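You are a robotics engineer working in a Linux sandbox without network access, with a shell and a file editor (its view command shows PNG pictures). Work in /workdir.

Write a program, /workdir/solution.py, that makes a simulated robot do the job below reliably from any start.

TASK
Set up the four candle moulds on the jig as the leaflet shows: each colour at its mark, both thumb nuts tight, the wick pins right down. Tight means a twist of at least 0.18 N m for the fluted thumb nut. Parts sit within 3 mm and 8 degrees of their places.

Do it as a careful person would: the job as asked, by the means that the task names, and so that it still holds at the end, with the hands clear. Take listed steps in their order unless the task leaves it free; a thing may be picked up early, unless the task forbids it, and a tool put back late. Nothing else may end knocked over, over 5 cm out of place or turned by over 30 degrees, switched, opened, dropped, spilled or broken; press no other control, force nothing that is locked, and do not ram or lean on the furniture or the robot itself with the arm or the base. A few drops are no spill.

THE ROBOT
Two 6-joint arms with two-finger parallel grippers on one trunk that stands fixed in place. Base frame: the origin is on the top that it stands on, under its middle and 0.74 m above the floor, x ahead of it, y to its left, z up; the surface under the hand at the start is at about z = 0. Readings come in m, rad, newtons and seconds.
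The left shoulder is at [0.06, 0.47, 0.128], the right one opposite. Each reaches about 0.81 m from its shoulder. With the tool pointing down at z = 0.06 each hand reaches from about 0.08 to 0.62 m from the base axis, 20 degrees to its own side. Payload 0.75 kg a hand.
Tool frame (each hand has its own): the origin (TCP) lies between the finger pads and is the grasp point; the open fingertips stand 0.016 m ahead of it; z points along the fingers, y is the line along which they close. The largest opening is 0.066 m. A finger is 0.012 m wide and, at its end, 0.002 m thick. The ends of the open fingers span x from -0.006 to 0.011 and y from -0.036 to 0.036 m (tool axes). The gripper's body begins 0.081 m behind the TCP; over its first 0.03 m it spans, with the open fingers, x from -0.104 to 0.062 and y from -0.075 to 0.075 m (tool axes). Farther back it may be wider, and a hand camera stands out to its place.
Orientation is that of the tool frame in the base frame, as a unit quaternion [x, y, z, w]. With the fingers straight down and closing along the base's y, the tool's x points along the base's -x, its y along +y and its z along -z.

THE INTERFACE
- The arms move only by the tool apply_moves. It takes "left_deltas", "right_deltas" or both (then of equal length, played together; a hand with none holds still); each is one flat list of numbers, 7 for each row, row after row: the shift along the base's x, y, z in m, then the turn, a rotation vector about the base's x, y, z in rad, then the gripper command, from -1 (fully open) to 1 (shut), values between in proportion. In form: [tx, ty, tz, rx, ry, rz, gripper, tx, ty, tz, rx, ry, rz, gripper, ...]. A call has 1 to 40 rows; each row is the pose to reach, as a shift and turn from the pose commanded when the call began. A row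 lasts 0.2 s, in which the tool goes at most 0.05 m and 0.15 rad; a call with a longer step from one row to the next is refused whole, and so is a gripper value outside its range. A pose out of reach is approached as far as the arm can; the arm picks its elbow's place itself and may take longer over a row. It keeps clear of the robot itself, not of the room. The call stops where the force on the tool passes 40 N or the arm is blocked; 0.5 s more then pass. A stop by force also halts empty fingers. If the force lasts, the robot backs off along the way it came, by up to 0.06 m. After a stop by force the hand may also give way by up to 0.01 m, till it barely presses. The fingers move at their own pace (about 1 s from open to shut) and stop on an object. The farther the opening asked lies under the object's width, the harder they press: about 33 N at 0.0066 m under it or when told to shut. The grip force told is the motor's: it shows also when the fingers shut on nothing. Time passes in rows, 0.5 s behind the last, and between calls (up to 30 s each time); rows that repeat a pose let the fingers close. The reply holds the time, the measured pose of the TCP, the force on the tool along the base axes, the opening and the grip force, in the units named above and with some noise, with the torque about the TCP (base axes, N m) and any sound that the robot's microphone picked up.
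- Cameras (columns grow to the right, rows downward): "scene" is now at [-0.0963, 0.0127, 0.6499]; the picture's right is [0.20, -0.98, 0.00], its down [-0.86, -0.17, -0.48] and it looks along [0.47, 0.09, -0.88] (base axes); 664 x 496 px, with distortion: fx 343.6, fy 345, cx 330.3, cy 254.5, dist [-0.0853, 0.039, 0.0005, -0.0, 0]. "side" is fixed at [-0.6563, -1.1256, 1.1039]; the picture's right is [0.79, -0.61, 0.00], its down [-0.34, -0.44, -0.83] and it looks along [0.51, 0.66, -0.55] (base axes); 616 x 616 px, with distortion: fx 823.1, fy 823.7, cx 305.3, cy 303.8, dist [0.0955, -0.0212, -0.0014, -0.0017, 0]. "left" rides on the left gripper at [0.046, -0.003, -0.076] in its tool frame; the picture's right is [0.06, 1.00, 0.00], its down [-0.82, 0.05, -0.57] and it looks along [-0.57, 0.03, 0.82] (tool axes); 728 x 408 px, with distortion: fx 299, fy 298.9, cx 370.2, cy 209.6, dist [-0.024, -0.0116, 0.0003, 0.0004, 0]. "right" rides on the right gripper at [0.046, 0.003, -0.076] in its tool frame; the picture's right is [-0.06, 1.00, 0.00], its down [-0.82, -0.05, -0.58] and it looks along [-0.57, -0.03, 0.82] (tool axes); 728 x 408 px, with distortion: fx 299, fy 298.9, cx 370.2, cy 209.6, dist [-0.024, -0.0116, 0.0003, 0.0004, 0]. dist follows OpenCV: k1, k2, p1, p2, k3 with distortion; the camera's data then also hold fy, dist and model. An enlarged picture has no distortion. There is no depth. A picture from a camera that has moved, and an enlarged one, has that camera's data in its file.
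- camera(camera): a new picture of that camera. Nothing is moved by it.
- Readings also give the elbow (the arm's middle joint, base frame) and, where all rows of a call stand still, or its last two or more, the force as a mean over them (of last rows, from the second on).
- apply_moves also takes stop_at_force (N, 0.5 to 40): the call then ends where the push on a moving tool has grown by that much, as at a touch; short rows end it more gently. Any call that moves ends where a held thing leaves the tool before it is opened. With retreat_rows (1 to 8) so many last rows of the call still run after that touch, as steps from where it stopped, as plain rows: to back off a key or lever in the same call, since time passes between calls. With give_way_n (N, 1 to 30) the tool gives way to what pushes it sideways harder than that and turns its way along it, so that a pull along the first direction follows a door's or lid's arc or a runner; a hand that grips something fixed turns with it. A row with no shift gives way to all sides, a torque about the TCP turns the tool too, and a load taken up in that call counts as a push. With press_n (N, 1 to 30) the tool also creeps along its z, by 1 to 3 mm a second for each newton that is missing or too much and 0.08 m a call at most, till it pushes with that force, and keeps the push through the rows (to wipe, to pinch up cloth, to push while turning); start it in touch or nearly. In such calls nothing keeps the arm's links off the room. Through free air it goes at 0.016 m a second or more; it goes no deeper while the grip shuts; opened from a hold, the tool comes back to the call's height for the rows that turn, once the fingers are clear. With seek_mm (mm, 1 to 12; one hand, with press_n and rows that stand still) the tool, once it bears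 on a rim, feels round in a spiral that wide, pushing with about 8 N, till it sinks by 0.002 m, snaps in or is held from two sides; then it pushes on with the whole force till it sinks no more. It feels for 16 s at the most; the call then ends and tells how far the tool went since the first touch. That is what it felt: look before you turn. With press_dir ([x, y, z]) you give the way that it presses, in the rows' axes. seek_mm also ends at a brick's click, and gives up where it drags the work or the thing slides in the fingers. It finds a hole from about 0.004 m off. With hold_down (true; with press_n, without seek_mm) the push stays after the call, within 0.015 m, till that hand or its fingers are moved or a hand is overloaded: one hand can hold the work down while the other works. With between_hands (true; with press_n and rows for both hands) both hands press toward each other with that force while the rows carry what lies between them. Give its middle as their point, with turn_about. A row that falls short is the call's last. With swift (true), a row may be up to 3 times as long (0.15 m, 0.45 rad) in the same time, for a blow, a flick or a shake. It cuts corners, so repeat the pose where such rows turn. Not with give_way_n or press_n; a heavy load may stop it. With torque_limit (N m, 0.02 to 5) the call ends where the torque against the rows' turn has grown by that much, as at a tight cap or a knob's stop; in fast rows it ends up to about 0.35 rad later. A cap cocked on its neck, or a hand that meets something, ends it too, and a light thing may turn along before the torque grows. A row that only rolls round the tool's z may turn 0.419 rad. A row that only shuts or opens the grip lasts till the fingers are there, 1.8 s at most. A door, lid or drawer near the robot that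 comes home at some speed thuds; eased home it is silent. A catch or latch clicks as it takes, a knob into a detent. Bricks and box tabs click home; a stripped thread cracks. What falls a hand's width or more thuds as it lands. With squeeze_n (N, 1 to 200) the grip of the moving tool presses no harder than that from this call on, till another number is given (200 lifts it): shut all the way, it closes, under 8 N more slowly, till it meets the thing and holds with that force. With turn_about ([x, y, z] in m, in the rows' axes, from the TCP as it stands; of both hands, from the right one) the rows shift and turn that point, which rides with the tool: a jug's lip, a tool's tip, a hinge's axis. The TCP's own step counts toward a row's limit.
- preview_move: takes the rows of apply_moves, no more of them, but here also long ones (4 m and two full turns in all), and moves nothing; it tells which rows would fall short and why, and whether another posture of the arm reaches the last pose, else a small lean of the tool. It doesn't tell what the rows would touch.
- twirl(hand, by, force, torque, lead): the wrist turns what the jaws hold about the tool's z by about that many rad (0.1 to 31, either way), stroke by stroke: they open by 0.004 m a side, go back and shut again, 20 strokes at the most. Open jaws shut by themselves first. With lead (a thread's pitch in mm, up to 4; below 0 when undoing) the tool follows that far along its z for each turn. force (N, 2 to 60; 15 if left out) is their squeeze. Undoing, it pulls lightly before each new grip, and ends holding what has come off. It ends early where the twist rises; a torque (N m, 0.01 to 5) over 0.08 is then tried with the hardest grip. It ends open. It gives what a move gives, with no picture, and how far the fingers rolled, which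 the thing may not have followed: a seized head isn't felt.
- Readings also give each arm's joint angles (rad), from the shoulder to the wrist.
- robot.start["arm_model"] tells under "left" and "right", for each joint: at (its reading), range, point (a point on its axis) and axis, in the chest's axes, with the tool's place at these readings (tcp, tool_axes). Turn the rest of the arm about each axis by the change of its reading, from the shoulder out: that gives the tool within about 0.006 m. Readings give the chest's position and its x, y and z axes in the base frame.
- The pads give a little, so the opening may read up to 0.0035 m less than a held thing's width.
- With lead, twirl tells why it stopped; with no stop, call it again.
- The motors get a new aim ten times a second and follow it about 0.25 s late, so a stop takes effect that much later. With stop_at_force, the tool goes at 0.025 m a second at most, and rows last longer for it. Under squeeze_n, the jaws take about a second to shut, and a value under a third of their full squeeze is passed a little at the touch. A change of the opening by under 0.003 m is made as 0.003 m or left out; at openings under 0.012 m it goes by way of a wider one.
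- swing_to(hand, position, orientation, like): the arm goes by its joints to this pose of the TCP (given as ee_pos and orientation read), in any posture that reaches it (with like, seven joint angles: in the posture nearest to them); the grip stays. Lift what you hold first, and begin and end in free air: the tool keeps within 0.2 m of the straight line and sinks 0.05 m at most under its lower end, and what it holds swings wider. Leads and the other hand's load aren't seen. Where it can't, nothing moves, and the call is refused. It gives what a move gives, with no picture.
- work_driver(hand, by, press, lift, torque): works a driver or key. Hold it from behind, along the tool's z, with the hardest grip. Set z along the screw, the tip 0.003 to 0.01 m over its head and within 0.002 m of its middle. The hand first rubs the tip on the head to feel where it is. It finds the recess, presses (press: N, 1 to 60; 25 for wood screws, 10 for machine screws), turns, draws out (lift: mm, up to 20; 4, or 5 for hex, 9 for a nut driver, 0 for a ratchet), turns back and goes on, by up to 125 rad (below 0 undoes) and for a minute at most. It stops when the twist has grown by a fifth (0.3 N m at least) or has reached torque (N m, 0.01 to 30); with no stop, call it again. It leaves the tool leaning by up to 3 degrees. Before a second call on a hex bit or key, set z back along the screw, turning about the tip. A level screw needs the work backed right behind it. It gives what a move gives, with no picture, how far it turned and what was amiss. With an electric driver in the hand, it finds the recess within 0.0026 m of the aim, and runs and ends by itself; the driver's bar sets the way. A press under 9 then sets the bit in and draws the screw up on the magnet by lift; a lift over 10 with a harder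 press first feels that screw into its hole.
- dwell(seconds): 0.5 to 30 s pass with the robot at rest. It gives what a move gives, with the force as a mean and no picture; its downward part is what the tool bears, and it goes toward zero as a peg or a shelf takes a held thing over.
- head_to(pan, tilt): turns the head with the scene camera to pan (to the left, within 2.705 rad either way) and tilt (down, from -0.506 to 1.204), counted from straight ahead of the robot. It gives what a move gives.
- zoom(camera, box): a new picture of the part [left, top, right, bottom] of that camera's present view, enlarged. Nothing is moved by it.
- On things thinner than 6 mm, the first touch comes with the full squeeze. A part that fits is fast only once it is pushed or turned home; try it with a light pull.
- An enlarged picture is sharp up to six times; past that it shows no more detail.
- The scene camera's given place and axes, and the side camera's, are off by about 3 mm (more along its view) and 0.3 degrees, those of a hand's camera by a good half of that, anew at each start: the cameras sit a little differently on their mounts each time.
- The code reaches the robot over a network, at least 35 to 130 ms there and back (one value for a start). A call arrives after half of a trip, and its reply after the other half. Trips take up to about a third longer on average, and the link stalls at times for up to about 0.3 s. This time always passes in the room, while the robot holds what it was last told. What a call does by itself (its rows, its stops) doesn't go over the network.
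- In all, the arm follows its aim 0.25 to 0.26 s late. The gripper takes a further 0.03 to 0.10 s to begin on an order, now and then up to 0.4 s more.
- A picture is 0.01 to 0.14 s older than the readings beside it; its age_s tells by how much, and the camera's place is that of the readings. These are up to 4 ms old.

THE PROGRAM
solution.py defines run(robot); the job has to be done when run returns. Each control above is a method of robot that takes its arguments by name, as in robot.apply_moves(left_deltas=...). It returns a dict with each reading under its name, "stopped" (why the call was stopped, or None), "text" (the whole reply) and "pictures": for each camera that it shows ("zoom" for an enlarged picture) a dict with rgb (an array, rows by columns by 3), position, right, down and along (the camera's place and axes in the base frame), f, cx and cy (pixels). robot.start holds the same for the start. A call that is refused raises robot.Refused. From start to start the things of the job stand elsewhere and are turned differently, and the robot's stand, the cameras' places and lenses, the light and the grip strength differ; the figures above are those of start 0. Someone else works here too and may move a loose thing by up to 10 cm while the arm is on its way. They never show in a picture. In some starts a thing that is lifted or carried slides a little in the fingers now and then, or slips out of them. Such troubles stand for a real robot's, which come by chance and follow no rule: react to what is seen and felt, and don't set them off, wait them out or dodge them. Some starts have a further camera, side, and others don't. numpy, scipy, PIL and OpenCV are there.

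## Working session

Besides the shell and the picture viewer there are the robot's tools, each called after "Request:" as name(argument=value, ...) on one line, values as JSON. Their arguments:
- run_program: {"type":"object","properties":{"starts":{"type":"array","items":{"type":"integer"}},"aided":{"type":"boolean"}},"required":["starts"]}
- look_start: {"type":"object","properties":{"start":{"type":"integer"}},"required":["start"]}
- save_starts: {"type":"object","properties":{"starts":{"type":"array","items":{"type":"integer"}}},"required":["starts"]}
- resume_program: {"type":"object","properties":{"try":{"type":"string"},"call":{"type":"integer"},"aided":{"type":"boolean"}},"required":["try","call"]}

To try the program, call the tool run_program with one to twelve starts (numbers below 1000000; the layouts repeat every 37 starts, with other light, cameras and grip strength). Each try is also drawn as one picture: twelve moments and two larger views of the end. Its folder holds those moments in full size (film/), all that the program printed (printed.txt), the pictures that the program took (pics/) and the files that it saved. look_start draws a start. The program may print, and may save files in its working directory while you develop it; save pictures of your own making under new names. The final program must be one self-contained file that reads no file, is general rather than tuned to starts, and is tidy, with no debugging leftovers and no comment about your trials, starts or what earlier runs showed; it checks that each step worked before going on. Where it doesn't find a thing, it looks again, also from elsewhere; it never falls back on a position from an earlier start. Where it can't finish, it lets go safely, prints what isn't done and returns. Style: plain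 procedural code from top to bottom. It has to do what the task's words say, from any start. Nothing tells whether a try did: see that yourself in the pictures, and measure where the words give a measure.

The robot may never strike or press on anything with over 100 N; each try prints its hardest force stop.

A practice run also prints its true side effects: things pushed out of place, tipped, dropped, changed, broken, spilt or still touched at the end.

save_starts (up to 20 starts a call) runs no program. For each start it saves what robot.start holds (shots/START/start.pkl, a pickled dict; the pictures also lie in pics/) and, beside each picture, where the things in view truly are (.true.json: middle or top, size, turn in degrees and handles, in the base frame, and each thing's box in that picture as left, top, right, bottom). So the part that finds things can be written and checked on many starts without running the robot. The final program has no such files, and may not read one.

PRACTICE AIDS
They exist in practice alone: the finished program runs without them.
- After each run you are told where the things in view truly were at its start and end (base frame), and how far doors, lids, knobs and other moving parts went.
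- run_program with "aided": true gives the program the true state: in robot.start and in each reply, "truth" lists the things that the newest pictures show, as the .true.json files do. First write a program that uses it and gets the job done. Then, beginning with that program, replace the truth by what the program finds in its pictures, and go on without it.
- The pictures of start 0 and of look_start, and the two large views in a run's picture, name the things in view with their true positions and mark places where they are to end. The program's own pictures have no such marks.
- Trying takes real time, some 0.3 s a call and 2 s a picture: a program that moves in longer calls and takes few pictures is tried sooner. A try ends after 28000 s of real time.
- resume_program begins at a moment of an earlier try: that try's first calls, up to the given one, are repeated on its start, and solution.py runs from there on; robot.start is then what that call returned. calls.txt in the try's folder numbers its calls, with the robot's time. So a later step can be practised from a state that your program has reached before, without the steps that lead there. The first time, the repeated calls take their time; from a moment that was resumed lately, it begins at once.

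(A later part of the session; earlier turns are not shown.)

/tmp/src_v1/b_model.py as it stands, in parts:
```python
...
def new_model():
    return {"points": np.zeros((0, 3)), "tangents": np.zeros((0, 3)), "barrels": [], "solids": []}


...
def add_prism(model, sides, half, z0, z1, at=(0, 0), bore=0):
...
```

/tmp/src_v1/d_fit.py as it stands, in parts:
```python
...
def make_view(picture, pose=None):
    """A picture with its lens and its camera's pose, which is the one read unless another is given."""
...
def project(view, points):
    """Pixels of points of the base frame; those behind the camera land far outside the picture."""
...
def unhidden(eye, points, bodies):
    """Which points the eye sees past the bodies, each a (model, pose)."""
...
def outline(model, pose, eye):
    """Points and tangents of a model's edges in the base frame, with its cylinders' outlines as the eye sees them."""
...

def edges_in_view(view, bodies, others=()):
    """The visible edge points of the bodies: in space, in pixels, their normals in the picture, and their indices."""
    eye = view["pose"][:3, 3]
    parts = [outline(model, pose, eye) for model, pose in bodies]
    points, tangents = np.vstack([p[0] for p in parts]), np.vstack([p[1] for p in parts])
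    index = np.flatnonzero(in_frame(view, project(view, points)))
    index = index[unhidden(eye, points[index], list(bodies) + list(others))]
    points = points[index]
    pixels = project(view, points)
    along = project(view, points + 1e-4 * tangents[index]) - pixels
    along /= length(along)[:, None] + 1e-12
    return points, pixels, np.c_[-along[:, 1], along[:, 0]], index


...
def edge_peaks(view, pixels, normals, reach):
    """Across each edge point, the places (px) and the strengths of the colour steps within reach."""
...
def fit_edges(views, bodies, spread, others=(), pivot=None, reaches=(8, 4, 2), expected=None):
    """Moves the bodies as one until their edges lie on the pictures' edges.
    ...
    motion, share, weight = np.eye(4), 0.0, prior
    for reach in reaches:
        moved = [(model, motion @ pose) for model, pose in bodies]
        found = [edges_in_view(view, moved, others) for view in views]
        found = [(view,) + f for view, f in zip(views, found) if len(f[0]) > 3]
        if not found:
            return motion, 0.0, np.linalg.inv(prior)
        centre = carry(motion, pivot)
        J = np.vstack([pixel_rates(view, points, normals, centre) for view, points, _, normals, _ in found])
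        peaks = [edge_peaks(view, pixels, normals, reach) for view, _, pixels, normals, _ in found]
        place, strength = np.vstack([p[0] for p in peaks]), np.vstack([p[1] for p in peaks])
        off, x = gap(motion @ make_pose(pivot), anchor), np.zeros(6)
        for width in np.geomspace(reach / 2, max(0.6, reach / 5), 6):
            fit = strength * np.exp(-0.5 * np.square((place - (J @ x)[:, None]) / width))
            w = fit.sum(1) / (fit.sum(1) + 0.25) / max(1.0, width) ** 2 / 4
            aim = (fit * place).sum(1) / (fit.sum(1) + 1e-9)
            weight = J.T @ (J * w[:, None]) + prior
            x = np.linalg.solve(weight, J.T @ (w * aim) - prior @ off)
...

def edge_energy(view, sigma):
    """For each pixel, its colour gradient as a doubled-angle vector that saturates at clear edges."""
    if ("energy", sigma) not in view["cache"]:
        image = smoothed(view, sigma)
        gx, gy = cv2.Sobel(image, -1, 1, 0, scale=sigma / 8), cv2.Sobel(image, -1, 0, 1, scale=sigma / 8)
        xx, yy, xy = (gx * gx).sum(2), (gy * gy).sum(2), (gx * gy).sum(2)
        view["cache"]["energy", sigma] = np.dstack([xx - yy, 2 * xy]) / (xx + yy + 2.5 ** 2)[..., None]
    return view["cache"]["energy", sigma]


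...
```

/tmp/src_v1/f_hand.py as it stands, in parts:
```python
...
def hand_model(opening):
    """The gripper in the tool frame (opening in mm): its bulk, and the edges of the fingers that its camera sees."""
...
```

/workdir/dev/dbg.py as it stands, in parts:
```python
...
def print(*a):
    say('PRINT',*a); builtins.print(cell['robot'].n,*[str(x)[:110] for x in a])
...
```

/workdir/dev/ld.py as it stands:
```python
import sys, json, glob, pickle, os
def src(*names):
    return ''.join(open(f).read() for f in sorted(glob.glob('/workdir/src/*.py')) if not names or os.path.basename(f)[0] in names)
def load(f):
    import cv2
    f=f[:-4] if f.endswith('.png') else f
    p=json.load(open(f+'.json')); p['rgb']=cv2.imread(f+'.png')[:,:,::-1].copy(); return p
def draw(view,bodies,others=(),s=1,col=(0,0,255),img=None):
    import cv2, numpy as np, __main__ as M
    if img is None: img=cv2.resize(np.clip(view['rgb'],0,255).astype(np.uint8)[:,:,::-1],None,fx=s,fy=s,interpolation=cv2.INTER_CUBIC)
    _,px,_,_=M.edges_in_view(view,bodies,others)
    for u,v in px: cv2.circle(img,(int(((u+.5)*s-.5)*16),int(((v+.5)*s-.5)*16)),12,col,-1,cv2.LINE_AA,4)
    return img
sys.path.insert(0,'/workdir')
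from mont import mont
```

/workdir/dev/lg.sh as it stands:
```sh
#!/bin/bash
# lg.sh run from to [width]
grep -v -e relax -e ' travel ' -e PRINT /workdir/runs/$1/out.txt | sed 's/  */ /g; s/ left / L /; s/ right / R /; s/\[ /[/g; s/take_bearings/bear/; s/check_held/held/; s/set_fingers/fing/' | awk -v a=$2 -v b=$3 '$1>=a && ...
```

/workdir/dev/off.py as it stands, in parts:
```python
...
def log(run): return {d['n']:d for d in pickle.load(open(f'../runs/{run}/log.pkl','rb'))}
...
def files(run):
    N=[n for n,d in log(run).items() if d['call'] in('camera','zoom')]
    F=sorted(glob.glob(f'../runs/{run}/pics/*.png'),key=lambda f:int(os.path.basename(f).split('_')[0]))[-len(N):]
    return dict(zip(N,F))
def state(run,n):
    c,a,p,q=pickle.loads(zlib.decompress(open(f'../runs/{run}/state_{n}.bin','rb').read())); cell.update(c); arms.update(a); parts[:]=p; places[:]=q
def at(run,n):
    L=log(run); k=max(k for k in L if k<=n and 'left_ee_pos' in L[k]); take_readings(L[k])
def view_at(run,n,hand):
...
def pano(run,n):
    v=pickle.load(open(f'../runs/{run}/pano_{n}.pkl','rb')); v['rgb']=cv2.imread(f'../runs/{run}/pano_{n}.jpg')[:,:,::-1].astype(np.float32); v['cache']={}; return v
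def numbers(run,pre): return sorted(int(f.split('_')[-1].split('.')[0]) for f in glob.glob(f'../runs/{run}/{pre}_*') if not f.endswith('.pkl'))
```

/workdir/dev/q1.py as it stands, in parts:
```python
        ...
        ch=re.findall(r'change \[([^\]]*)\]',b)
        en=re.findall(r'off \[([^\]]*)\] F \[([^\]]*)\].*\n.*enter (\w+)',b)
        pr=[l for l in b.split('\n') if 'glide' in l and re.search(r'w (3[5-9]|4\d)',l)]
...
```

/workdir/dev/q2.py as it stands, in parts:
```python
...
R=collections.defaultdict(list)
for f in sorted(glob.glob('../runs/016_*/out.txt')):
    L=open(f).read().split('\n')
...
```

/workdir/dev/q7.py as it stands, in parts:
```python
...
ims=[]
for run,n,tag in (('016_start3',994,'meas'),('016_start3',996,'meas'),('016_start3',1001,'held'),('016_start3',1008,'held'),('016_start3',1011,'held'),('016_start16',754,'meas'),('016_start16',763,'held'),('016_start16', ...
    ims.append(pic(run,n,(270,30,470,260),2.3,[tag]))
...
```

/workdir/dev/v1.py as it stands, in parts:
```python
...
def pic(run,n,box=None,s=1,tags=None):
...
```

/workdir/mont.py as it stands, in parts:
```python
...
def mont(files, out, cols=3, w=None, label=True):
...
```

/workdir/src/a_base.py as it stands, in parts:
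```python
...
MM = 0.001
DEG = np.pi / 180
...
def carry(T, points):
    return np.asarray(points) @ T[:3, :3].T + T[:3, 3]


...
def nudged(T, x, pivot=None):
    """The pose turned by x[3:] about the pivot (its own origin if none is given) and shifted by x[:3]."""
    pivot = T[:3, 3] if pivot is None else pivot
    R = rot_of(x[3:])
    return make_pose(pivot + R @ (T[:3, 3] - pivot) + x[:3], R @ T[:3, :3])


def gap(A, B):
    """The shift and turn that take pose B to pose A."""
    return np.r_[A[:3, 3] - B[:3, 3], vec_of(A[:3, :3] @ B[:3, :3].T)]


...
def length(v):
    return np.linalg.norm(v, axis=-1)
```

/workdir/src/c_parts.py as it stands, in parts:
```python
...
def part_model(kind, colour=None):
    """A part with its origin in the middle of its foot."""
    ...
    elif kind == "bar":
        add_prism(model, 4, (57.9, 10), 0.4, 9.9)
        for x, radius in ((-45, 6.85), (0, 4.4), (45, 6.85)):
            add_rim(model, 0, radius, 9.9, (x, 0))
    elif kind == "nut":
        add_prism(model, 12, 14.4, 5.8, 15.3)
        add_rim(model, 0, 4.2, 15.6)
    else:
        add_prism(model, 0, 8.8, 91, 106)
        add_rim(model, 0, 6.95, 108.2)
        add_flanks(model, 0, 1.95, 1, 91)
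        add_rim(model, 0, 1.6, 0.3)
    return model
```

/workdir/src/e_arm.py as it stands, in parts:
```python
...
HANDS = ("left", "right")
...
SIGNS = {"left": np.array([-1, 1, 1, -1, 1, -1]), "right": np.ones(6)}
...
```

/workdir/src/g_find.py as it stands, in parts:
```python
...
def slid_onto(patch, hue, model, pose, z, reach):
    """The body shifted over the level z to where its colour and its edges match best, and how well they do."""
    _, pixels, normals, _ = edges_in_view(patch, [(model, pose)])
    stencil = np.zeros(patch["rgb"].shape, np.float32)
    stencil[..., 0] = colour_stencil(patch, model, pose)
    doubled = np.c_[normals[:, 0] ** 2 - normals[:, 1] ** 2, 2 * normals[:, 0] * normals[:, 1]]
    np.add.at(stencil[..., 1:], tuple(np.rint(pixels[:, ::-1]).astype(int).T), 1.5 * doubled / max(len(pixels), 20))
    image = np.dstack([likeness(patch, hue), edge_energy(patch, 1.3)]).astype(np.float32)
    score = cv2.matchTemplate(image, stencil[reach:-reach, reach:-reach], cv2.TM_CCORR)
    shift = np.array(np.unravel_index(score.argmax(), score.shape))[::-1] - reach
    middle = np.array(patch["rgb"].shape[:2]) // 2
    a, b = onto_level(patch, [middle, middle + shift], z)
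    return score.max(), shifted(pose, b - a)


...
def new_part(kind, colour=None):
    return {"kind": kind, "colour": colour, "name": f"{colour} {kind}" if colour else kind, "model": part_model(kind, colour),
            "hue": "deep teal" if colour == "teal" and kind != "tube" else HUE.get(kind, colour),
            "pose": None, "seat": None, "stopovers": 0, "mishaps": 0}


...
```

View /workdir/pics/a.png

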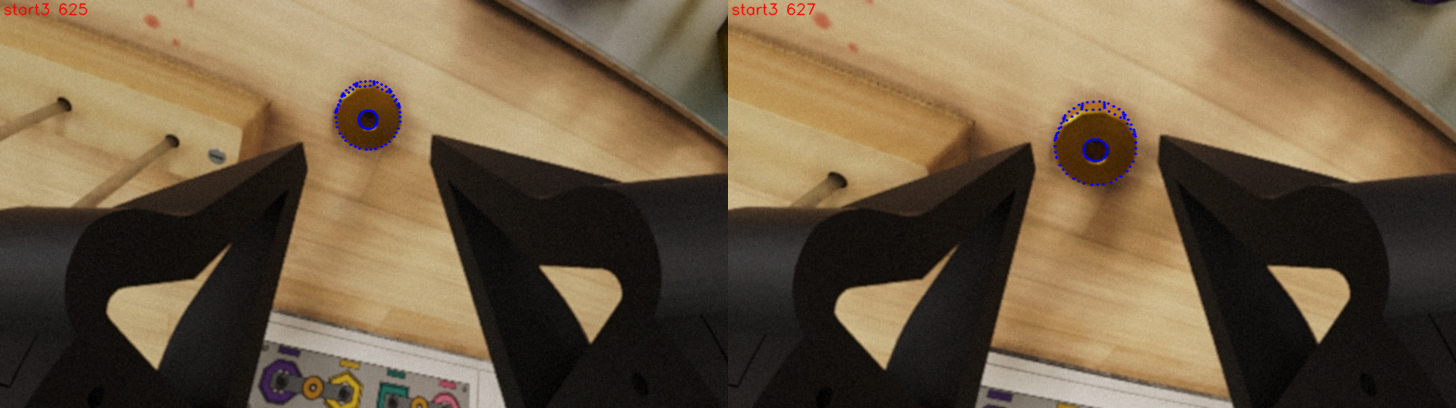

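```bash
cd /workdir/dev; python3 - <<'E'
from off import *
state('016_start3',621); print([p['pose'][:3,3]*1000 for p in parts if p['kind']=='pin'])
L=log('016_start0')
for n in range(112,120):
    d=L[n]
    if 'left_ee_pos' in d: print(n,d['call'],d['left_ee_pos'],d['left_contact_force'],d['left_joint angles'],d['text'].split('head pan')[1][:300].replace('\n',' | '))
E
./lg.sh 016_start0 100 128 150; grep -rl preview_move ../runs/*/calls.txt | head -3
```

```text
[array([ 381.03, -382.83,    4.5 ]), array([ 380.84, -423.18,    4.5 ]), array([ 381.13, -342.54,    4.5 ]), array([ 17.48, -23.58,   4.5 ])]
113 apply_moves [0.2151, 0.4533, 0.0956] [-1.9, -1.6, 6.6] [-0.065, -0.709, 0.0, 2.627, 0.148, 1.119, -0.787] , tilt: [0.061, 0.998]
114 apply_moves [0.2152, 0.4534, 0.0689] [-1.0, -1.2, 6.5] [-0.061, -0.656, 0.0, 2.7, 0.155, 0.99, -0.798] , tilt: [0.061, 0.998]
116 apply_moves [0.2193, 0.4531, 0.0425] [-0.5, 1.6, 7.9] [-0.052, -0.564, 0.0, 2.754, 0.171, 0.838, -0.812] , tilt: [0.061, 0.998]
118 apply_moves [0.2188, 0.4524, 0.0418] [3.3, 2.0, 1.5] [-0.049, -0.562, 0.0, 2.756, 0.171, 0.836, -0.812] , tilt: [0.061, 0.998]
119 apply_moves [0.2115, 0.4522, 0.0444] [0.7, 0.4, -10.3] [-0.051, -0.581, 0.0, 2.754, 0.164, 0.885, -0.794] , tilt: [0.061, 0.998]
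100 178 measure L purple seal 0.14/1 arm [-0.1 -0.1 0.3 -0.0 -0.0 0. ] part [236.1 481.0 -0.0] -88.9 0.0
100 178 TROUBLE Trouble('the purple seal is not where it was')
112 184 survey missing [] head [2.17 -3.3 -2.3 0.3 0.0 0. ]
112 184 ===== purple seal -> purple seal L 5.46 tilt 8.0 cant 0.0 head -40.2 20.0 at [211.0 432.6 0. ] to [243.2 -80.7 16. ]
115 201 measure L purple seal 0.95/1 arm [-0.1 -0.6 0.4 -0.1 0.0 0.0] part [211.0 433.8 0.4] -130.3 0.0
116 202 glide L moved [3.55 -1.2 -26.8] off [-0.2 0.5 7.7 -0.0 -0.2 -0.1] F [-0.5, 1.6, 7.9] w 21.5
117 202 measure L purple seal 0.93/1 arm [0.0 0.0 0.5 0.0 -0.0 -0.0] part [211.0 433.9 0.4] -130.2 0.0
118 204 glide L moved [-0.55 -0.5 -0.7] off [-2.2 1.2 21.2 -0.0 -0.1 -0.4] F [3.3, 2.0, 1.5] w 21.5
119 205 glide L moved [-7.18 0.1 2.7 ] off [-8.3 0.4 14.0 -0.1 1.4 0.1] F [0.7, 0.4, -10.3] w 21.5
120 206 glide L moved [5.6 -0.23 1.0] off [-3.8 1.1 24.9 -0.2 0.0 -0.1] F [-2.4, 0.8, 7.7] w 21.5
121 207 glide L moved [-6.76 -0.9 1.4] off [-9.5 -0.6 16.5 -0.3 1.5 -0.1] F [3.7, 0.8, -8.2] w 21.5
122 209 glide L moved [3.08 -0.2 1.0] off [-7.5 -0. 27.5 -0.2 0.6 -0.2] F [-1.6, 0.8, 6.7] w 21.5
123 210 glide L moved [-7.34 0.4 1.9 ] off [-13.7 -0.4 19.5 -0.1 2.1 -0.4] F [1.9, -1.2, -9.6] w 21.5
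124 211 glide L moved [5.06 0.5 -0.3] off [-9.7 1.0 29.0 -0.2 0.9 -0.4] F [-1.2, -1.5, 7.7] w 21.5
126 214 fing L 0.00 w 0.0 N 0.0 moved [-10.6 -1.0 26.0 -0.4 1.5 -0.3 ]
126 214 TROUBLE Trouble('the fingers have not closed on the purple seal')
128 216 fing L 12.00 w 12.0 N 0.0 moved [-9.8 -0.7 25.0 -0.4 1.6 -0.6]
../runs/006_start1/calls.txt
../runs/006_start10/calls.txt
../runs/006_start13/calls.txt
```

```bash
cd /workdir/dev; python3 - <<'E'
from off import *
import re
Q=[]
for r in glob.glob('../runs/016_*'):
    for n,d in log(r[8:]).items():
        for h in HANDS:
            if h+'_joint angles' in d: Q.append(np.r_[np.array(d[h+'_joint angles'])[[0,1,3,4,5,6]]*SIGNS[h],int(r.split('start')[1]),n])
Q=np.array(Q); print(Q.min(0),Q.max(0)); print(Q[np.argsort(-Q[:,2])][::3][:14])
for r in glob.glob('../runs/016_*'):
    for l in open(r+'/out.txt'):
        if ' travel ' in l and 'off' in l:
            o=np.array(re.search(r'off \[([^\]]*)\]',l).group(1).split(),float)
            if length(o[:3])>9 or length(o[3:])>2: print(r[12:],re.sub(' +',' ',l)[:150].strip())
E
grep -A12 -m1 preview_move ../runs/006_start1/calls.txt | head -3; python3 - <<'E'
import pickle
L=pickle.load(open('/workdir/runs/006_start1/log.pkl','rb'))
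T=[d for d in L if d['call']=='preview_move']; print(len(T)); 
for d in T[:40:9]: print({k:v for k,v in d.items() if k!='args'})
E
```

```text
[-1.71 -0.77  0.3  -0.34  0.37 -2.87  0.    1.  ] [   1.67    0.92    2.77    0.63    2.13    2.8    18.   1097.  ]
[[  0.68  -0.44   2.77   0.04   0.77  -0.19  16.   100.  ]
 [  0.67  -0.45   2.77   0.04   0.78  -0.2   16.    96.  ]
 [  0.05  -0.56   2.75  -0.17   0.84   0.81   0.   116.  ]
 [ -0.68  -0.42   2.75   0.04   0.81  -0.04  16.   316.  ]
 [  0.05  -0.61   2.75  -0.16   0.94   0.79   0.   123.  ]
 [  0.68  -0.49   2.75   0.04   0.83  -0.19  16.    94.  ]
 [ -0.38  -0.38   2.73   0.01   0.77  -0.39   6.   285.  ]
 [  0.96  -0.36   2.71  -0.08   0.82  -0.08  10.   309.  ]
 [  0.96  -0.36   2.71  -0.08   0.81  -0.09  10.   311.  ]
 [  0.06  -0.66   2.7   -0.15   0.99   0.8    0.   114.  ]
 [ -0.38  -0.46   2.69   0.01   0.9   -0.39   6.   286.  ]
 [  0.23  -0.31   2.68   0.14   0.64  -0.55   6.    84.  ]
 [  0.97  -0.45   2.67  -0.08   0.95  -0.09  10.   312.  ]
 [  0.07  -0.77   2.64  -0.16   1.24   0.8    0.   127.  ]]
start3 219 314 travel left [243.69 -13.41 222.93] off [ 0.06 0.55 -0.82 -1.86 -0.77 -0.03] q [-1.21 0.61 0.68 -0. 1.82 0.35]
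start3 243 342 travel left [243.44 -86.9 223.49] off [-1.39 -1.33 -1.41 -5.52 -1.66 0.07] q [-1.28 0.62 0.7 0.06 1.45 -0.24]
start2 34 62 travel right [276.08 11.92 184.95] off [ 0.4 1.2 -0.43 2.06 -0.67 0.28] q [ 1.2 0.72 0.63 -0.15 1.83 2.04]
start2 145 214 travel left [ 307.69 -121.28 184.97] off [-0.4 -1.65 0.58 -5.43 -2.62 -0.02] q [-1.2 0.76 0.62 0.06 1.25 -0.16]
start2 208 291 travel left [291.13 -61.85 225.04] off [-0.03 0.1 -2.61 -3.49 -1.41 -0.02] q [-1.11 0.63 0.69 -0.15 1.5 0.45]
start18 37 72 travel right [257.93 43.11 185.94] off [-1.93 0.63 -1.12 7.5 -2.86 0.06] q [ 1.2 0.66 0.72 0.01 1.66 -0.4 ]
start18 287 436 travel left [ 237.55 -119.35 223.5 ] off [ 0.93 0.43 -2.86 -7.35 -2.2 0.05] q [-1.26 0.65 0.71 -0.09 1.23 -2.78]
start14 277 376 travel left [295.42 -38.66 221.37] off [-1.47 -1.04 -0.6 -2.04 -0.77 -0.18] q [-1.06 0.66 0.63 -0.25 1.66 -2.22]
start16 153 248 travel left [224.4 -64.5 184.24] off [ 1.23 -0.52 -0.17 -11.3 -3.31 -0.14] q [-1.32 0.71 0.65 0.15 1.65 -2.1 ]
start16 264 395 travel left [239.93 -81.41 224.67] off [ 0.51 0.08 -4.21 -3.27 -1.16 -0.12] q [-1.24 0.63 0.7 -0.06 1.49 0.34]
start12 282 399 travel left [292.21 -41.9 221.75] off [ 0.34 1.87 -2.35 -3.29 -1.44 -0.23] q [-1.15 0.65 0.64 0.02 1.66 -0.12]
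start11 37 67 travel right [306.48 85.27 188.53] off [-0.31 0.73 -1.24 7.2 -3.25 -0.18] q [ 1.1 0.69 0.71 0.18 1.34 -0.48]
start0 130 221 travel left [270. 470. 300.] off [-4.75 -0.98 27.63 -0.78 0.71 -0.66] q [ 0.05 -0.47 1.68 -0.06 1.93 0.02]
71 92.3 s preview_move
1
{'stopped': None, 'text': 'left hand would fall short: row 1 (row 1: joint 5 at its end (1 is at the shoulder); short by 0.63 m and 0.0 rad; no clear posture reaches the last pose from here)', 'left hand would fall short': 'row 1 (row 1: joint 5 at its end (1 is at the shoulder); short by 0.63 m and 0.0 rad; no clear posture reaches the last pose from here)', 'truth': [{'name': 'round mould seal', 'centre': [0.517, -0.282, 0.004], 'size': [0.053, 0.053, 0.008], 'yaw': -128.0, 'tilt': 0, 'foot_top_z': [0.0, 0.008]}, {'name': 'round mould tube', 'centre': [0.389, 0.366, 0.035], 'size': [0.044, 0.044, 0.07], 'yaw': -16.0, 'tilt': 0, 'foot_top_z': [0.0, 0.07]}, {'name': 'round centring cap', 'centre': [0.498, -0.017, 0.012], 'size': [0.047, 0.047, 0.023], 'yaw': -85.0, 'tilt': 0, 'foot_top_z': [0.0, 0.023]}, {'name': 'wick pin', 'centre': [0.426, -0.251, 0.058], 'size': [0.018, 0.018, 0.108], 'yaw': -90.0, 'tilt': 2, 'foot_top_z': [0.004, 0.113]}, {'name': 'square mould seal', 'centre': [0.395, -0.494, 0.004], 'size': [0.048, 0.048, 0.008], 'yaw': -173.0, 'tilt': 0, 'foot_top_z': [0.0, 0.008]}, {'name': 'square mould tube', 'centre': [0.123, 0.147, 0.035], 'size': [0.039, 0.039, 0.07], 'yaw': -132.0, 'tilt': 0, 'foot_top_z': [0.0, 0.07]}, {'name': 'square centring cap', 'centre': [0.514, 0.26, 0.012], 'size': [0.042, 0.042, 0.023], 'yaw': -93.0, 'tilt': 0, 'foot_top_z': [0.0, 0.023]}, {'name': 'wick pin', 'centre': [0.426, -0.291, 0.058], 'size': [0.018, 0.018, 0.108], 'yaw': -90.0, 'tilt': 2, 'foot_top_z': [0.004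, 0.113]}, {'name': 'hexagonal mould seal', 'centre': [0.41, 0.461, 0.004], 'size': [0.052, 0.06, 0.008], 'yaw': 109.0, 'tilt': 0, 'foot_top_z': [0.0, 0.008]}, {'name': 'hexagonal mould tube', 'centre': [0.118, -0.043, 0.035], 'size': [0.043, 0.049, 0.07], 'yaw': 11.0, 'tilt': 0, 'foot_top_z': [0.0, 0.07]}, {'name': 'hexagonal centring cap', 'centre': [0.196, -0.21, 0.012], 'size': [0.046, 0.053, 0.023], 'yaw': -100.0, 'tilt': 0, 'foot_top_z': [0.0, 0.023]}, {'name': 'wick pin', 'centre': [0.426, -0.331, 0.058], 'size': [0.018, 0.018, 0.108], 'yaw': -90.0, 'tilt': 2, 'foot_top_z': [0.004, 0.113]}, {'name': 'octagonal mould seal', 'centre': [0.427, 0.278, 0.004], 'size': [0.053, 0.053, 0.008], 'yaw': 119.0, 'tilt': 0, 'foot_top_z': [0.0, 0.008]}, {'name': 'octagonal mould tube', 'centre': [0.409, 0.141, 0.035], 'size': [0.044, 0.044, 0.07], 'yaw': -54.0, 'tilt': 0, 'foot_top_z': [0.0, 0.07]}, {'name': 'octagonal centring cap', 'centre': [0.493, -0.126, 0.012], 'size': [0.047, 0.047, 0.023], 'yaw': -4.0, 'tilt': 0, 'foot_top_z': [0.0, 0.023]}, {'name': 'wick pin', 'centre': [0.426, -0.371, 0.058], 'size': [0.018, 0.018, 0.108], 'yaw': -90.0, 'tilt': 2, 'foot_top_z': [0.004, 0.113]}], 'call': 'preview_move', 'n': 71}
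```

```bash
cd /workdir/dev; python3 - <<'E'
from off import *
for run,n,h in (('016_start13',35,'left'),('016_start12',306,'right'),('016_start2',933,'right')):
    L=log(run)
    for k in (n-3,n-2,n-1,n,n+1):
        d=L[k]
        if 'left_ee_pos' in d:
            hh='left' if 'left_deltas' in d['args'] else 'right'
            print(run,k,d['t'],hh,len(d['args'].get(hh+'_deltas',[]))//7,d[hh+'_ee_pos'],d[hh+'_width'],d['stopped'],d.get('heard'))
        else: print(k,d['call'])
E
python3 - <<'E'
import re,glob
# slides in the fingers, by kind
import collections
R=collections.defaultdict(list)
for f in sorted(glob.glob('/workdir/runs/016_*/out.txt')):
    for b in open(f).read().split('=====')[1:]:
        h=b.split('\n')[0].split(); kind=h[0] if h[1]=='->' else h[1]
        ch=[[float(x) for x in m.split()] for m in re.findall(r'check_held.*change \[([^\]]*)\]',b)]
        big=[(i,[round(x) for x in c]) for i,c in enumerate(ch) if i and (max(map(abs,c[:3]))>2.8 or max(map(abs,c[3:]))>3.5)]
        R[kind].append(big)
for k,v in R.items(): print(k,len(v),[b for b in v if b])
E
```

```text
016_start13 32 51.2 left 1 [0.0134, 0.1249, 0.0152] 0.0066 None None
016_start13 33 52.0 left 1 [0.0131, 0.124, 0.0388] 0.0066 None None
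34 camera
016_start13 35 56.1 left 16 [0.0592, 0.1518, 0.1831] 0.0 stopped in row 15 (left hand): the held thing left the tool; the commanded pose is now the measured one None
36 camera
016_start12 303 420.7 left 1 [0.5185, 0.0146, 0.0594] 0.0428 None None
016_start12 304 421.7 left 2 [0.5173, 0.0154, 0.0829] 0.0428 None None
305 camera
016_start12 306 424.1 left 25 [0.5169, 0.0131, 0.1866] 0.0009 stopped in row 5 (left hand): the held thing left the tool; the commanded pose is now the measured one None
307 camera
016_start2 930 1154.1 right 4 [0.2935, -0.0652, 0.231] 0.0165 None None
931 camera
016_start2 932 1156.2 right 6 [0.2942, -0.0638, 0.2175] 0.0165 None None
016_start2 933 1159.3 right 18 [0.2946, -0.0646, 0.1669] 0.0028 stopped in row 12 (right hand): the held thing left the tool; the commanded pose is now the measured one None
934 camera
seal 56 [[(1, [0, 0, 3, -1, 1, 0])], [(1, [0, 0, 4, 1, 1, 0])], [(2, [0, 0, 3, 2, 2, 1])], [(1, [0, 0, 4, 1, 1, 0])], [(1, [2, 0, 4, -1, 4, 0])], [(1, [1, 0, 3, 0, 1, 0])], [(1, [1, 0, 4, 0, 2, 0])]]
tube 40 [[(4, [3, 0, -2, 0, 4, 0])], [(4, [2, 0, -3, 0, 0, 0])]]
cap 33 [[(4, [1, 0, -3, 0, 1, 0])], [(1, [1, 0, 3, 0, 4, 0]), (4, [1, 0, -1, 0, 4, 0])], [(1, [0, 0, 4, 0, 5, 0])], [(1, [1, 0, 4, 0, 2, 0])], [(1, [1, 0, 3, 0, 4, 0])], [(6, [-1, 0, -3, 0, 0, 0])], [(4, [0, 0, -3, 0, 0, 0])]]
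bar 16 []
nut 11 [[(2, [1, 0, -2, -1, 5, 1]), (3, [-1, 0, 2, 0, -5, 0])]]
pin 5 [[(3, [-3, 2, -1, -1, -2, 0])], [(4, [-14, 2, 4, -1, -9, 0])], [(1, [-48, -1, 0, 0, -29, 0]), (3, [28, 1, 5, -1, 18, 0])], [(4, [-45, -1, 16, 1, -26, 0]), (5, [-23, 0, -3, 0, -14, 0]), (6, [3, -1, 0, 0, -1, 0]), (7, [11, 1, 2, 0, 6, 0])]]
```

```bash
cd /workdir/dev; ls ../runs/016_start4 | grep -v -e state_ -e pano_; grep -h -i -e square ../runs/016_start4/*.txt | grep -v '^ *[0-9]' | head -3 | cut -c1-600; ./lg.sh 016_start2 913 934 150; cat > q7.py <<'E'
from v1 import *
ims=[]
for n in [f['n'] for f in pickle.load(open('../runs/016_start2/fits.pkl','rb')) if f['tag']=='held' and f['n']>913][:4]+[934]:
    ims.append(pic('016_start2',n,(250,0,490,300),1.9,['held']))
mont(ims,'../pics/a.png',3)
E
python3 q7.py && echo ok
```

```text
calls.txt
film
film.png
fits.pkl
log.pkl
out.txt
pics
printed.txt
solution.py
914 1130 measure R pin 0.72/1 arm [0.1 0.1 1.0 -0.2 -0.2 -0. ] part [430.5 -430.4 4.9] -44.9 0.1
915 1131 glide R moved [2.56 4.3 -34.2] off [-0.5 0.4 0.4 -0.1 -0.2 0.1] F [1.4, -0.8, 4.9] w 29.8
916 1131 measure R pin 0.82/1 arm [-0.1 0.0 0.2 -0.1 -0.1 0. ] part [430.6 -430.1 4.9] -44.8 0.3
917 1132 glide R moved [3.46 2.1 -22.0] off [0.3 0.4 0.2 0.1 -0.1 -0.0] F [1.2, 0.7, 6.0] w 29.8
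919 1135 fing R 0.00 w 16.5 N 19.0 moved [-0.1 0.4 -0.3 0.1 0.0 0.0]
921 1136 held R 0.83/1 change [0.8 -0.0 -0.2 -0.1 0.5 0.0] foot [17.4 -0.0 108. ] axis [-8.7 -0.1 -56.6]
924 1141 held R 0.77/19 change [-48.0 -0.5 0.5 0.4 -28.7 0.1] foot [-30.5 -0.6 108.5 ] axis [19.6 0.3 -53.8]
924 1141 bear R 0.86 [-1.2 0.0 -0.5 0.3 0.0 -0.1]
924 1141 look_ahead pink pin held off [-0.52 -41.8 148.5 29.1 -0.2 0. ]
927 1151 held R 0.70/1 change [-1.4 -1.6 -0.1 1.0 -0.8 0.3] foot [-32.0 -2.3 108.3] axis [20.4 1.4 -53.5]
927 1151 bear R 0.78 [0.0 -0.0 0.7 0. -0.1 0.0]
927 1151 look_ahead teal pin held off [-1.74 -1.3 143.8 -0.9 1.0 0. ]
928 1152 bring_over 2.73 tool [291.2 -69.5 134.4] tilt -20.0 head -89.6 q [0.9 0.1 1.3 0.1 1.3 2.6 ]
929 1152 held R 0.72/12 change [28.3 0.8 5.1 -0.7 17.7 -0.1] foot [-3.6 -1.4 113.4] axis [3.0 0.6 -57.2]
929 1152 bear R 0.81 [0. -0.1 -0.3 -0.0 -0.0 0.0]
929 1152 look_ahead teal pin held off [0.28 27.9 113.2 17.7 -0.6 0. ]
930 1154 glide R moved [0.81 6.8 -10.3] off [-0.1 0.3 -1.2 0.3 0.2 -0.3 ] F [-7.9, -13.1, -7.4] w 16.5
931 1154 held R 0.72/1 change [2.3 0.8 0.3 -0.5 1.5 -0.0] foot [-1.3 -0.6 113.7] axis [1.4 0.1 -57.2]
931 1154 bear R 0.84 [-0.2 0.3 -0.2 -0.0 -0.1 0.0]
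931 1154 look_ahead teal pin held off [0.15 3.5 96.3 1.8 -0.4 0. ]
932 1156 glide R moved [0.74 1.4 -13.4] off [0.0 1.3 2.7 0.5 -0.2 0.1] F [4.2, 6.7, 16.2] w 16.5
932 1156 enter True
933 1159 glide raised Trouble('the R arm was stopped: stopped in row 12 (right hand): the held thing L the tool; the commanded pose is now the measure
933 1159 push_home raised Trouble('the R arm was stopped: stopped in row 12 (right hand): the held thing L the tool; the commanded pose is now the mea
933 1159 TROUBLE Trouble('the R arm was stopped: stopped in row 12 (right hand): the held thing L the tool; the commanded pose is now the measured one
934 1159 held raised Trouble('the pin has slipped out of the fingers')
ok
```

View /workdir/pics/a.png

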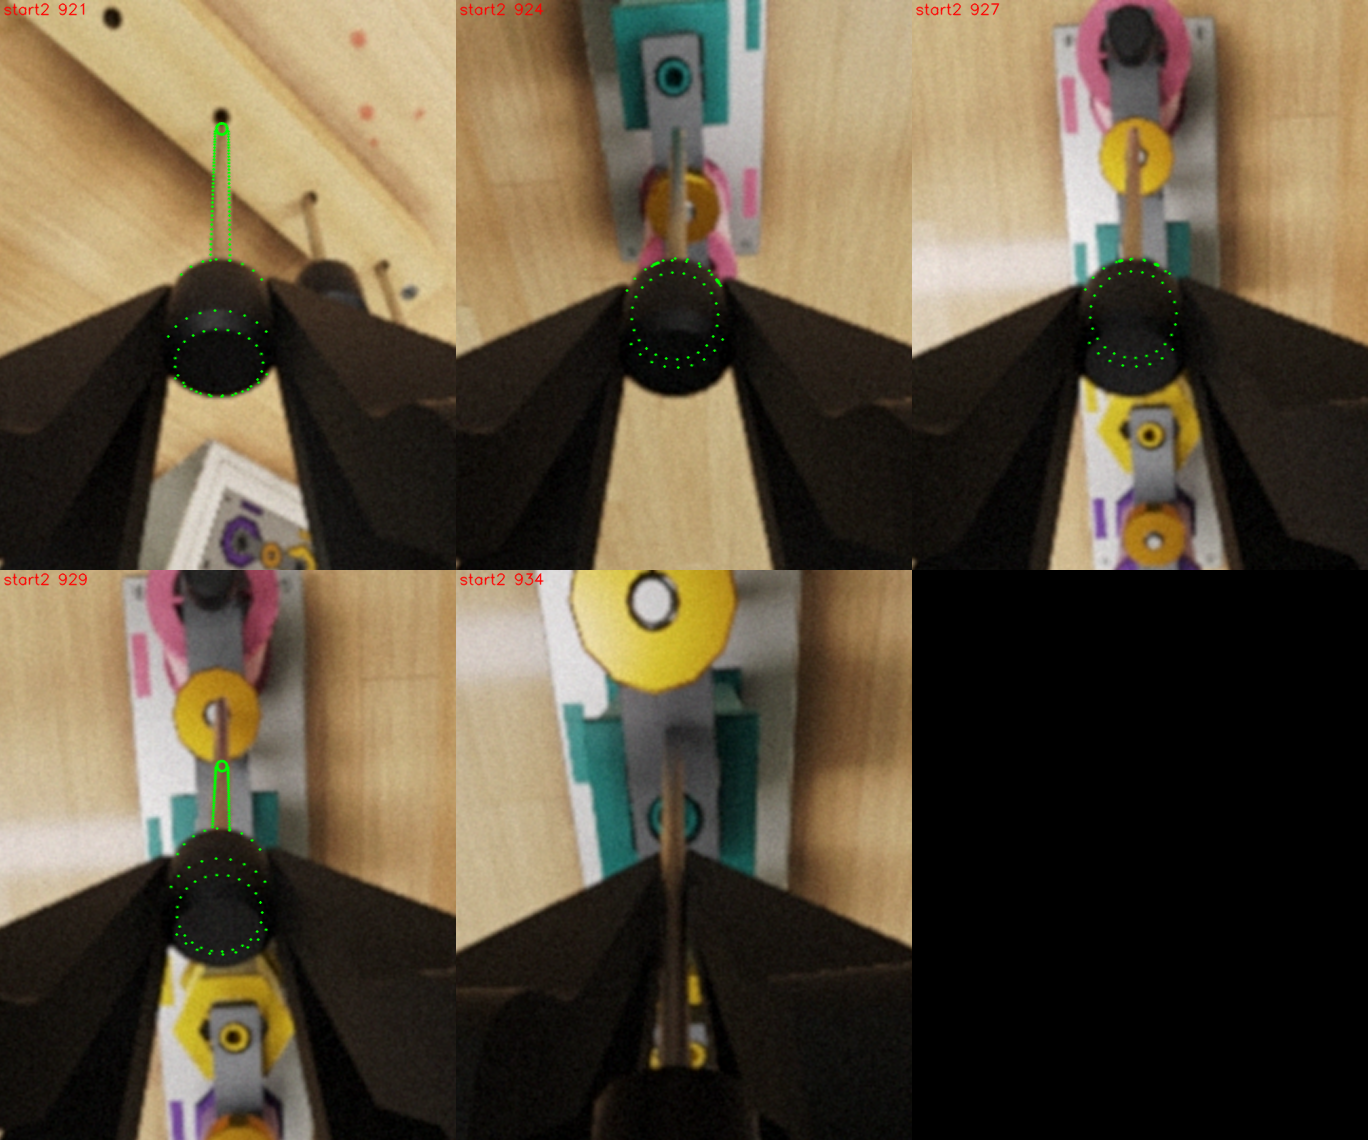

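```bash
cd /workdir; cp -r src /tmp/src_016; python3 - <<'E'
import re
def sub(f,a,b,n=1):
    s=open('src/'+f).read(); assert s.count(a)>=1,(f,a); open('src/'+f,'w').write(s.replace(a,b) if n==0 else s.replace(a,b,n))
sub('b_model.py','"barrels": [], "solids": []}','"barrels": [], "solids": [], "black": False}')
sub('c_parts.py','''    else:
        add_prism(model, 0, 8.8, 91, 106)
''','''    else:
        model["black"] = True
        add_prism(model, 0, 8.8, 91, 106)
''')
sub('d_fit.py','''def edges_in_view(view, bodies, others=()):
    """The visible edge points of the bodies: in space, in pixels, their normals in the picture, and their indices."""
    eye = view["pose"][:3, 3]
    parts = [outline(model, pose, eye) for model, pose in bodies]
    points, tangents = np.vstack([p[0] for p in parts]), np.vstack([p[1] for p in parts])
''','''def showing(model, pose, eye):
    """The edges that make a step in a picture: of a black thing, only those that have no more of it behind them."""
    points, tangents = outline(model, pose, eye)
    shows = unhidden(eye, 2 * points - eye, [(model, pose)] if model["black"] else [])
    return points[shows], tangents[shows]


def edges_in_view(view, bodies, others=()):
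    """The visible edge points of the bodies: in space, in pixels, and their normals in the picture."""
    eye = view["pose"][:3, 3]
    points, tangents = map(np.vstack, zip(*(showing(model, pose, eye) for model, pose in bodies)))
''')
sub('d_fit.py','np.c_[-along[:, 1], along[:, 0]], index','np.c_[-along[:, 1], along[:, 0]]')
sub('d_fit.py','for view, points, _, normals, _ in found','for view, points, _, normals in found')
sub('d_fit.py','for view, _, pixels, normals, _ in found','for view, _, pixels, normals in found')
sub('d_fit.py','''def edge_energy(''','''def evidence(view, body, others=()):
    """How much of a body's edges (px) lies on clear edges of the picture, less half of what does not."""
    _, pixels, normals = edges_in_view(view, [body], others)
    if len(pixels) < 4:
        return 0.0
    stretch = np.minimum(cKDTree(pixels).query(pixels, 2)[0][:, 1], 8)
    place, strength = edge_peaks(view, pixels, normals, 2)
    return float(stretch @ (1.5 * (np.exp(-0.5 * np.square(place / 1.2)) * strength).max(1) - 0.5))


def edge_energy(''')
sub('f_hand.py','_, pixels, normals, _ = edges_in_view','_, pixels, normals = edges_in_view')
sub('g_find.py','_, pixels, normals, _ = edges_in_view','_, pixels, normals = edges_in_view')
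s=open('dev/ld.py').read().replace('_,px,_,_=M.edges','_,px,_=M.edges'); open('dev/ld.py','w').write(s)
s=open('dev/off.py').read().replace("places[:]=q\n","places[:]=q\n    for x in parts: x['model']=part_model(x['kind'],x['colour']); x.update({k:v for k,v in new_part(x['kind'],x['colour']).items() if k not in x or k=='hue'})\n"); open('dev/off.py','w').write(s)
E
cd dev; cat > q8.py <<'E'
from off import *
M=part_model('pin')
for run,ns in (('016_start2',(921,924,927,929,931)),('016_start3',(1001,1004,1006,1008)),('016_start16',(763,767,771))):
    F={f['n']:f for f in pickle.load(open(f'../runs/{run}/fits.pkl','rb')) if f['tag']=='held'}
    g0=F[ns[0]]['bodies'][0][1]
    for n in ns:
        f=F[n]; v=make_view(load(files(run)[n]),f['pose']); O=[(hand_model(round(f['width']*1000)),np.eye(4))]
        pinch=carry(g0,[0,0,.1]); row=[]
        for p in (-24,-12,-8,-6,-4,-2,0,2,4,6,8,12):
            g=nudged(g0,np.array([0,0,0,0,p*DEG,0]),pinch)
            m,sh,_=fit_edges([v],[(M,g)],np.r_[1.5*MM,.5*MM,1.5*MM,1*DEG,1*DEG,1*DEG],O,pinch,(4,3,2,2))
            row.append('%.1f:%d/%.2f'%(gap(m@g,g0)[4]/DEG,evidence(v,(M,m@g),O),sh))
        print(n,' '.join(row))
E
python3 q8.py
```

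```text
921 -23.9:54/0.59 -12.0:85/0.54 -7.4:129/0.69 -5.6:125/0.75 -3.6:136/0.78 -2.7:138/0.78 0.1:154/0.83 2.1:167/0.89 4.2:149/0.74 5.8:128/0.55 7.8:120/0.56 12.8:66/0.45
924 -23.9:55/0.68 -11.0:105/0.62 -8.0:115/0.67 -6.8:102/0.68 -3.7:122/0.70 -1.6:127/0.66 -0.6:138/0.61 1.5:141/0.69 4.4:133/0.68 6.3:137/0.66 8.2:124/0.58 12.6:89/0.48
927 -23.9:65/0.55 -10.9:98/0.63 -7.5:140/0.74 -5.7:136/0.75 -3.9:142/0.75 -1.0:164/0.85 -0.7:165/0.82 1.2:170/0.83 3.8:149/0.69 5.8:142/0.62 9.0:117/0.61 12.6:87/0.51
929 -23.8:55/0.51 -11.9:97/0.77 -7.7:160/0.92 -6.7:151/0.89 -4.7:150/0.83 -2.3:159/0.82 -0.8:168/0.82 1.3:153/0.72 4.1:135/0.64 6.0:126/0.63 8.7:91/0.62 13.0:88/0.62
931 -24.2:42/0.74 -12.1:91/0.75 -8.0:123/0.73 -6.2:125/0.68 -4.4:107/0.68 -2.3:115/0.66 -0.7:119/0.71 1.4:120/0.64 4.4:100/0.55 6.3:98/0.55 7.7:96/0.48 11.6:89/0.58
1001 -24.3:94/0.59 -12.0:202/0.75 -7.6:229/0.81 -6.3:231/0.83 -3.6:240/0.78 -1.2:260/0.87 -0.0:260/0.88 2.0:250/0.88 3.8:238/0.85 5.7:229/0.80 7.7:216/0.77 11.8:192/0.77
1004 -23.7:73/0.57 -11.5:220/0.88 -8.1:246/0.90 -6.1:261/0.92 -3.5:267/0.90 -1.6:270/0.85 -1.1:272/0.86 1.1:247/0.75 3.7:226/0.77 5.7:208/0.71 7.8:196/0.70 11.8:167/0.62
1006 -23.5:78/0.51 -12.2:224/0.91 -7.7:251/0.92 -6.1:250/0.92 -4.3:248/0.90 -2.2:245/0.80 -0.4:240/0.75 1.4:228/0.75 3.8:205/0.73 5.7:189/0.69 7.8:175/0.67 11.8:158/0.62
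1008 -24.1:72/0.60 -11.9:226/0.90 -8.3:249/0.92 -6.3:254/0.89 -4.1:251/0.87 -3.0:255/0.91 -0.5:250/0.83 1.4:237/0.76 3.7:212/0.72 5.8:196/0.72 7.8:180/0.66 11.8:162/0.66
763 -23.8:56/0.51 -11.9:88/0.80 -8.1:81/0.86 -6.1:82/0.71 -3.7:96/0.89 -1.4:99/0.72 -0.0:91/0.83 1.5:76/0.64 3.8:52/0.29 5.7:52/0.24 8.4:54/0.30 12.1:32/0.31
767 -24.1:55/0.54 -11.9:110/0.94 -8.1:89/0.97 -6.2:84/0.83 -3.7:94/1.00 -2.0:101/0.94 0.3:101/0.79 1.7:83/0.59 3.2:65/0.66 5.1:61/0.53 7.4:68/0.60 12.3:73/0.55
771 -24.2:47/0.62 -11.9:115/1.00 -8.1:90/1.00 -6.2:90/0.88 -3.7:89/0.96 -1.0:89/0.88 -0.7:98/0.94 1.9:77/0.60 3.7:73/0.71 5.7:64/0.58 7.8:59/0.48 12.2:20/0.31
```

```bash
cd /workdir/dev; cat > q7.py <<'E'
from off import *
ims=[]
for run,n in (('016_start2',921),('016_start2',924),('016_start2',927),('016_start2',929),('016_start2',931),('016_start3',1001),('016_start3',1004),('016_start3',1006),('016_start3',1008)):
    p=load(files(run)[n]); im=p['rgb'][:,:,::-1]; u=366 if run[-1]=='2' else 366
    ims.append(cv2.resize(im[(40 if run[-1]=='2' else 0):(150 if run[-1]=='2' else 110),u-20:u+20],None,fx=4,fy=4,interpolation=cv2.INTER_CUBIC))
a=np.hstack(ims)
v=pano('016_start2',numbers('016_start2','pano')[-1]); px=project(v,np.array([0.296,-0.091,0.118])).astype(int)
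b=cv2.resize(v['rgb'][px[1]-55:px[1]+55,px[0]-180:px[0]+180,::-1],None,fx=4,fy=4,interpolation=cv2.INTER_CUBIC)
cv2.imwrite('../pics/a.png',np.vstack([a,b]))
E
python3 q7.py && echo ok
```

```text
ok[ WARN:0@0.460] global loadsave.cpp:1063 imwrite_ Unsupported depth image for selected encoder is fallbacked to CV_8U.
```

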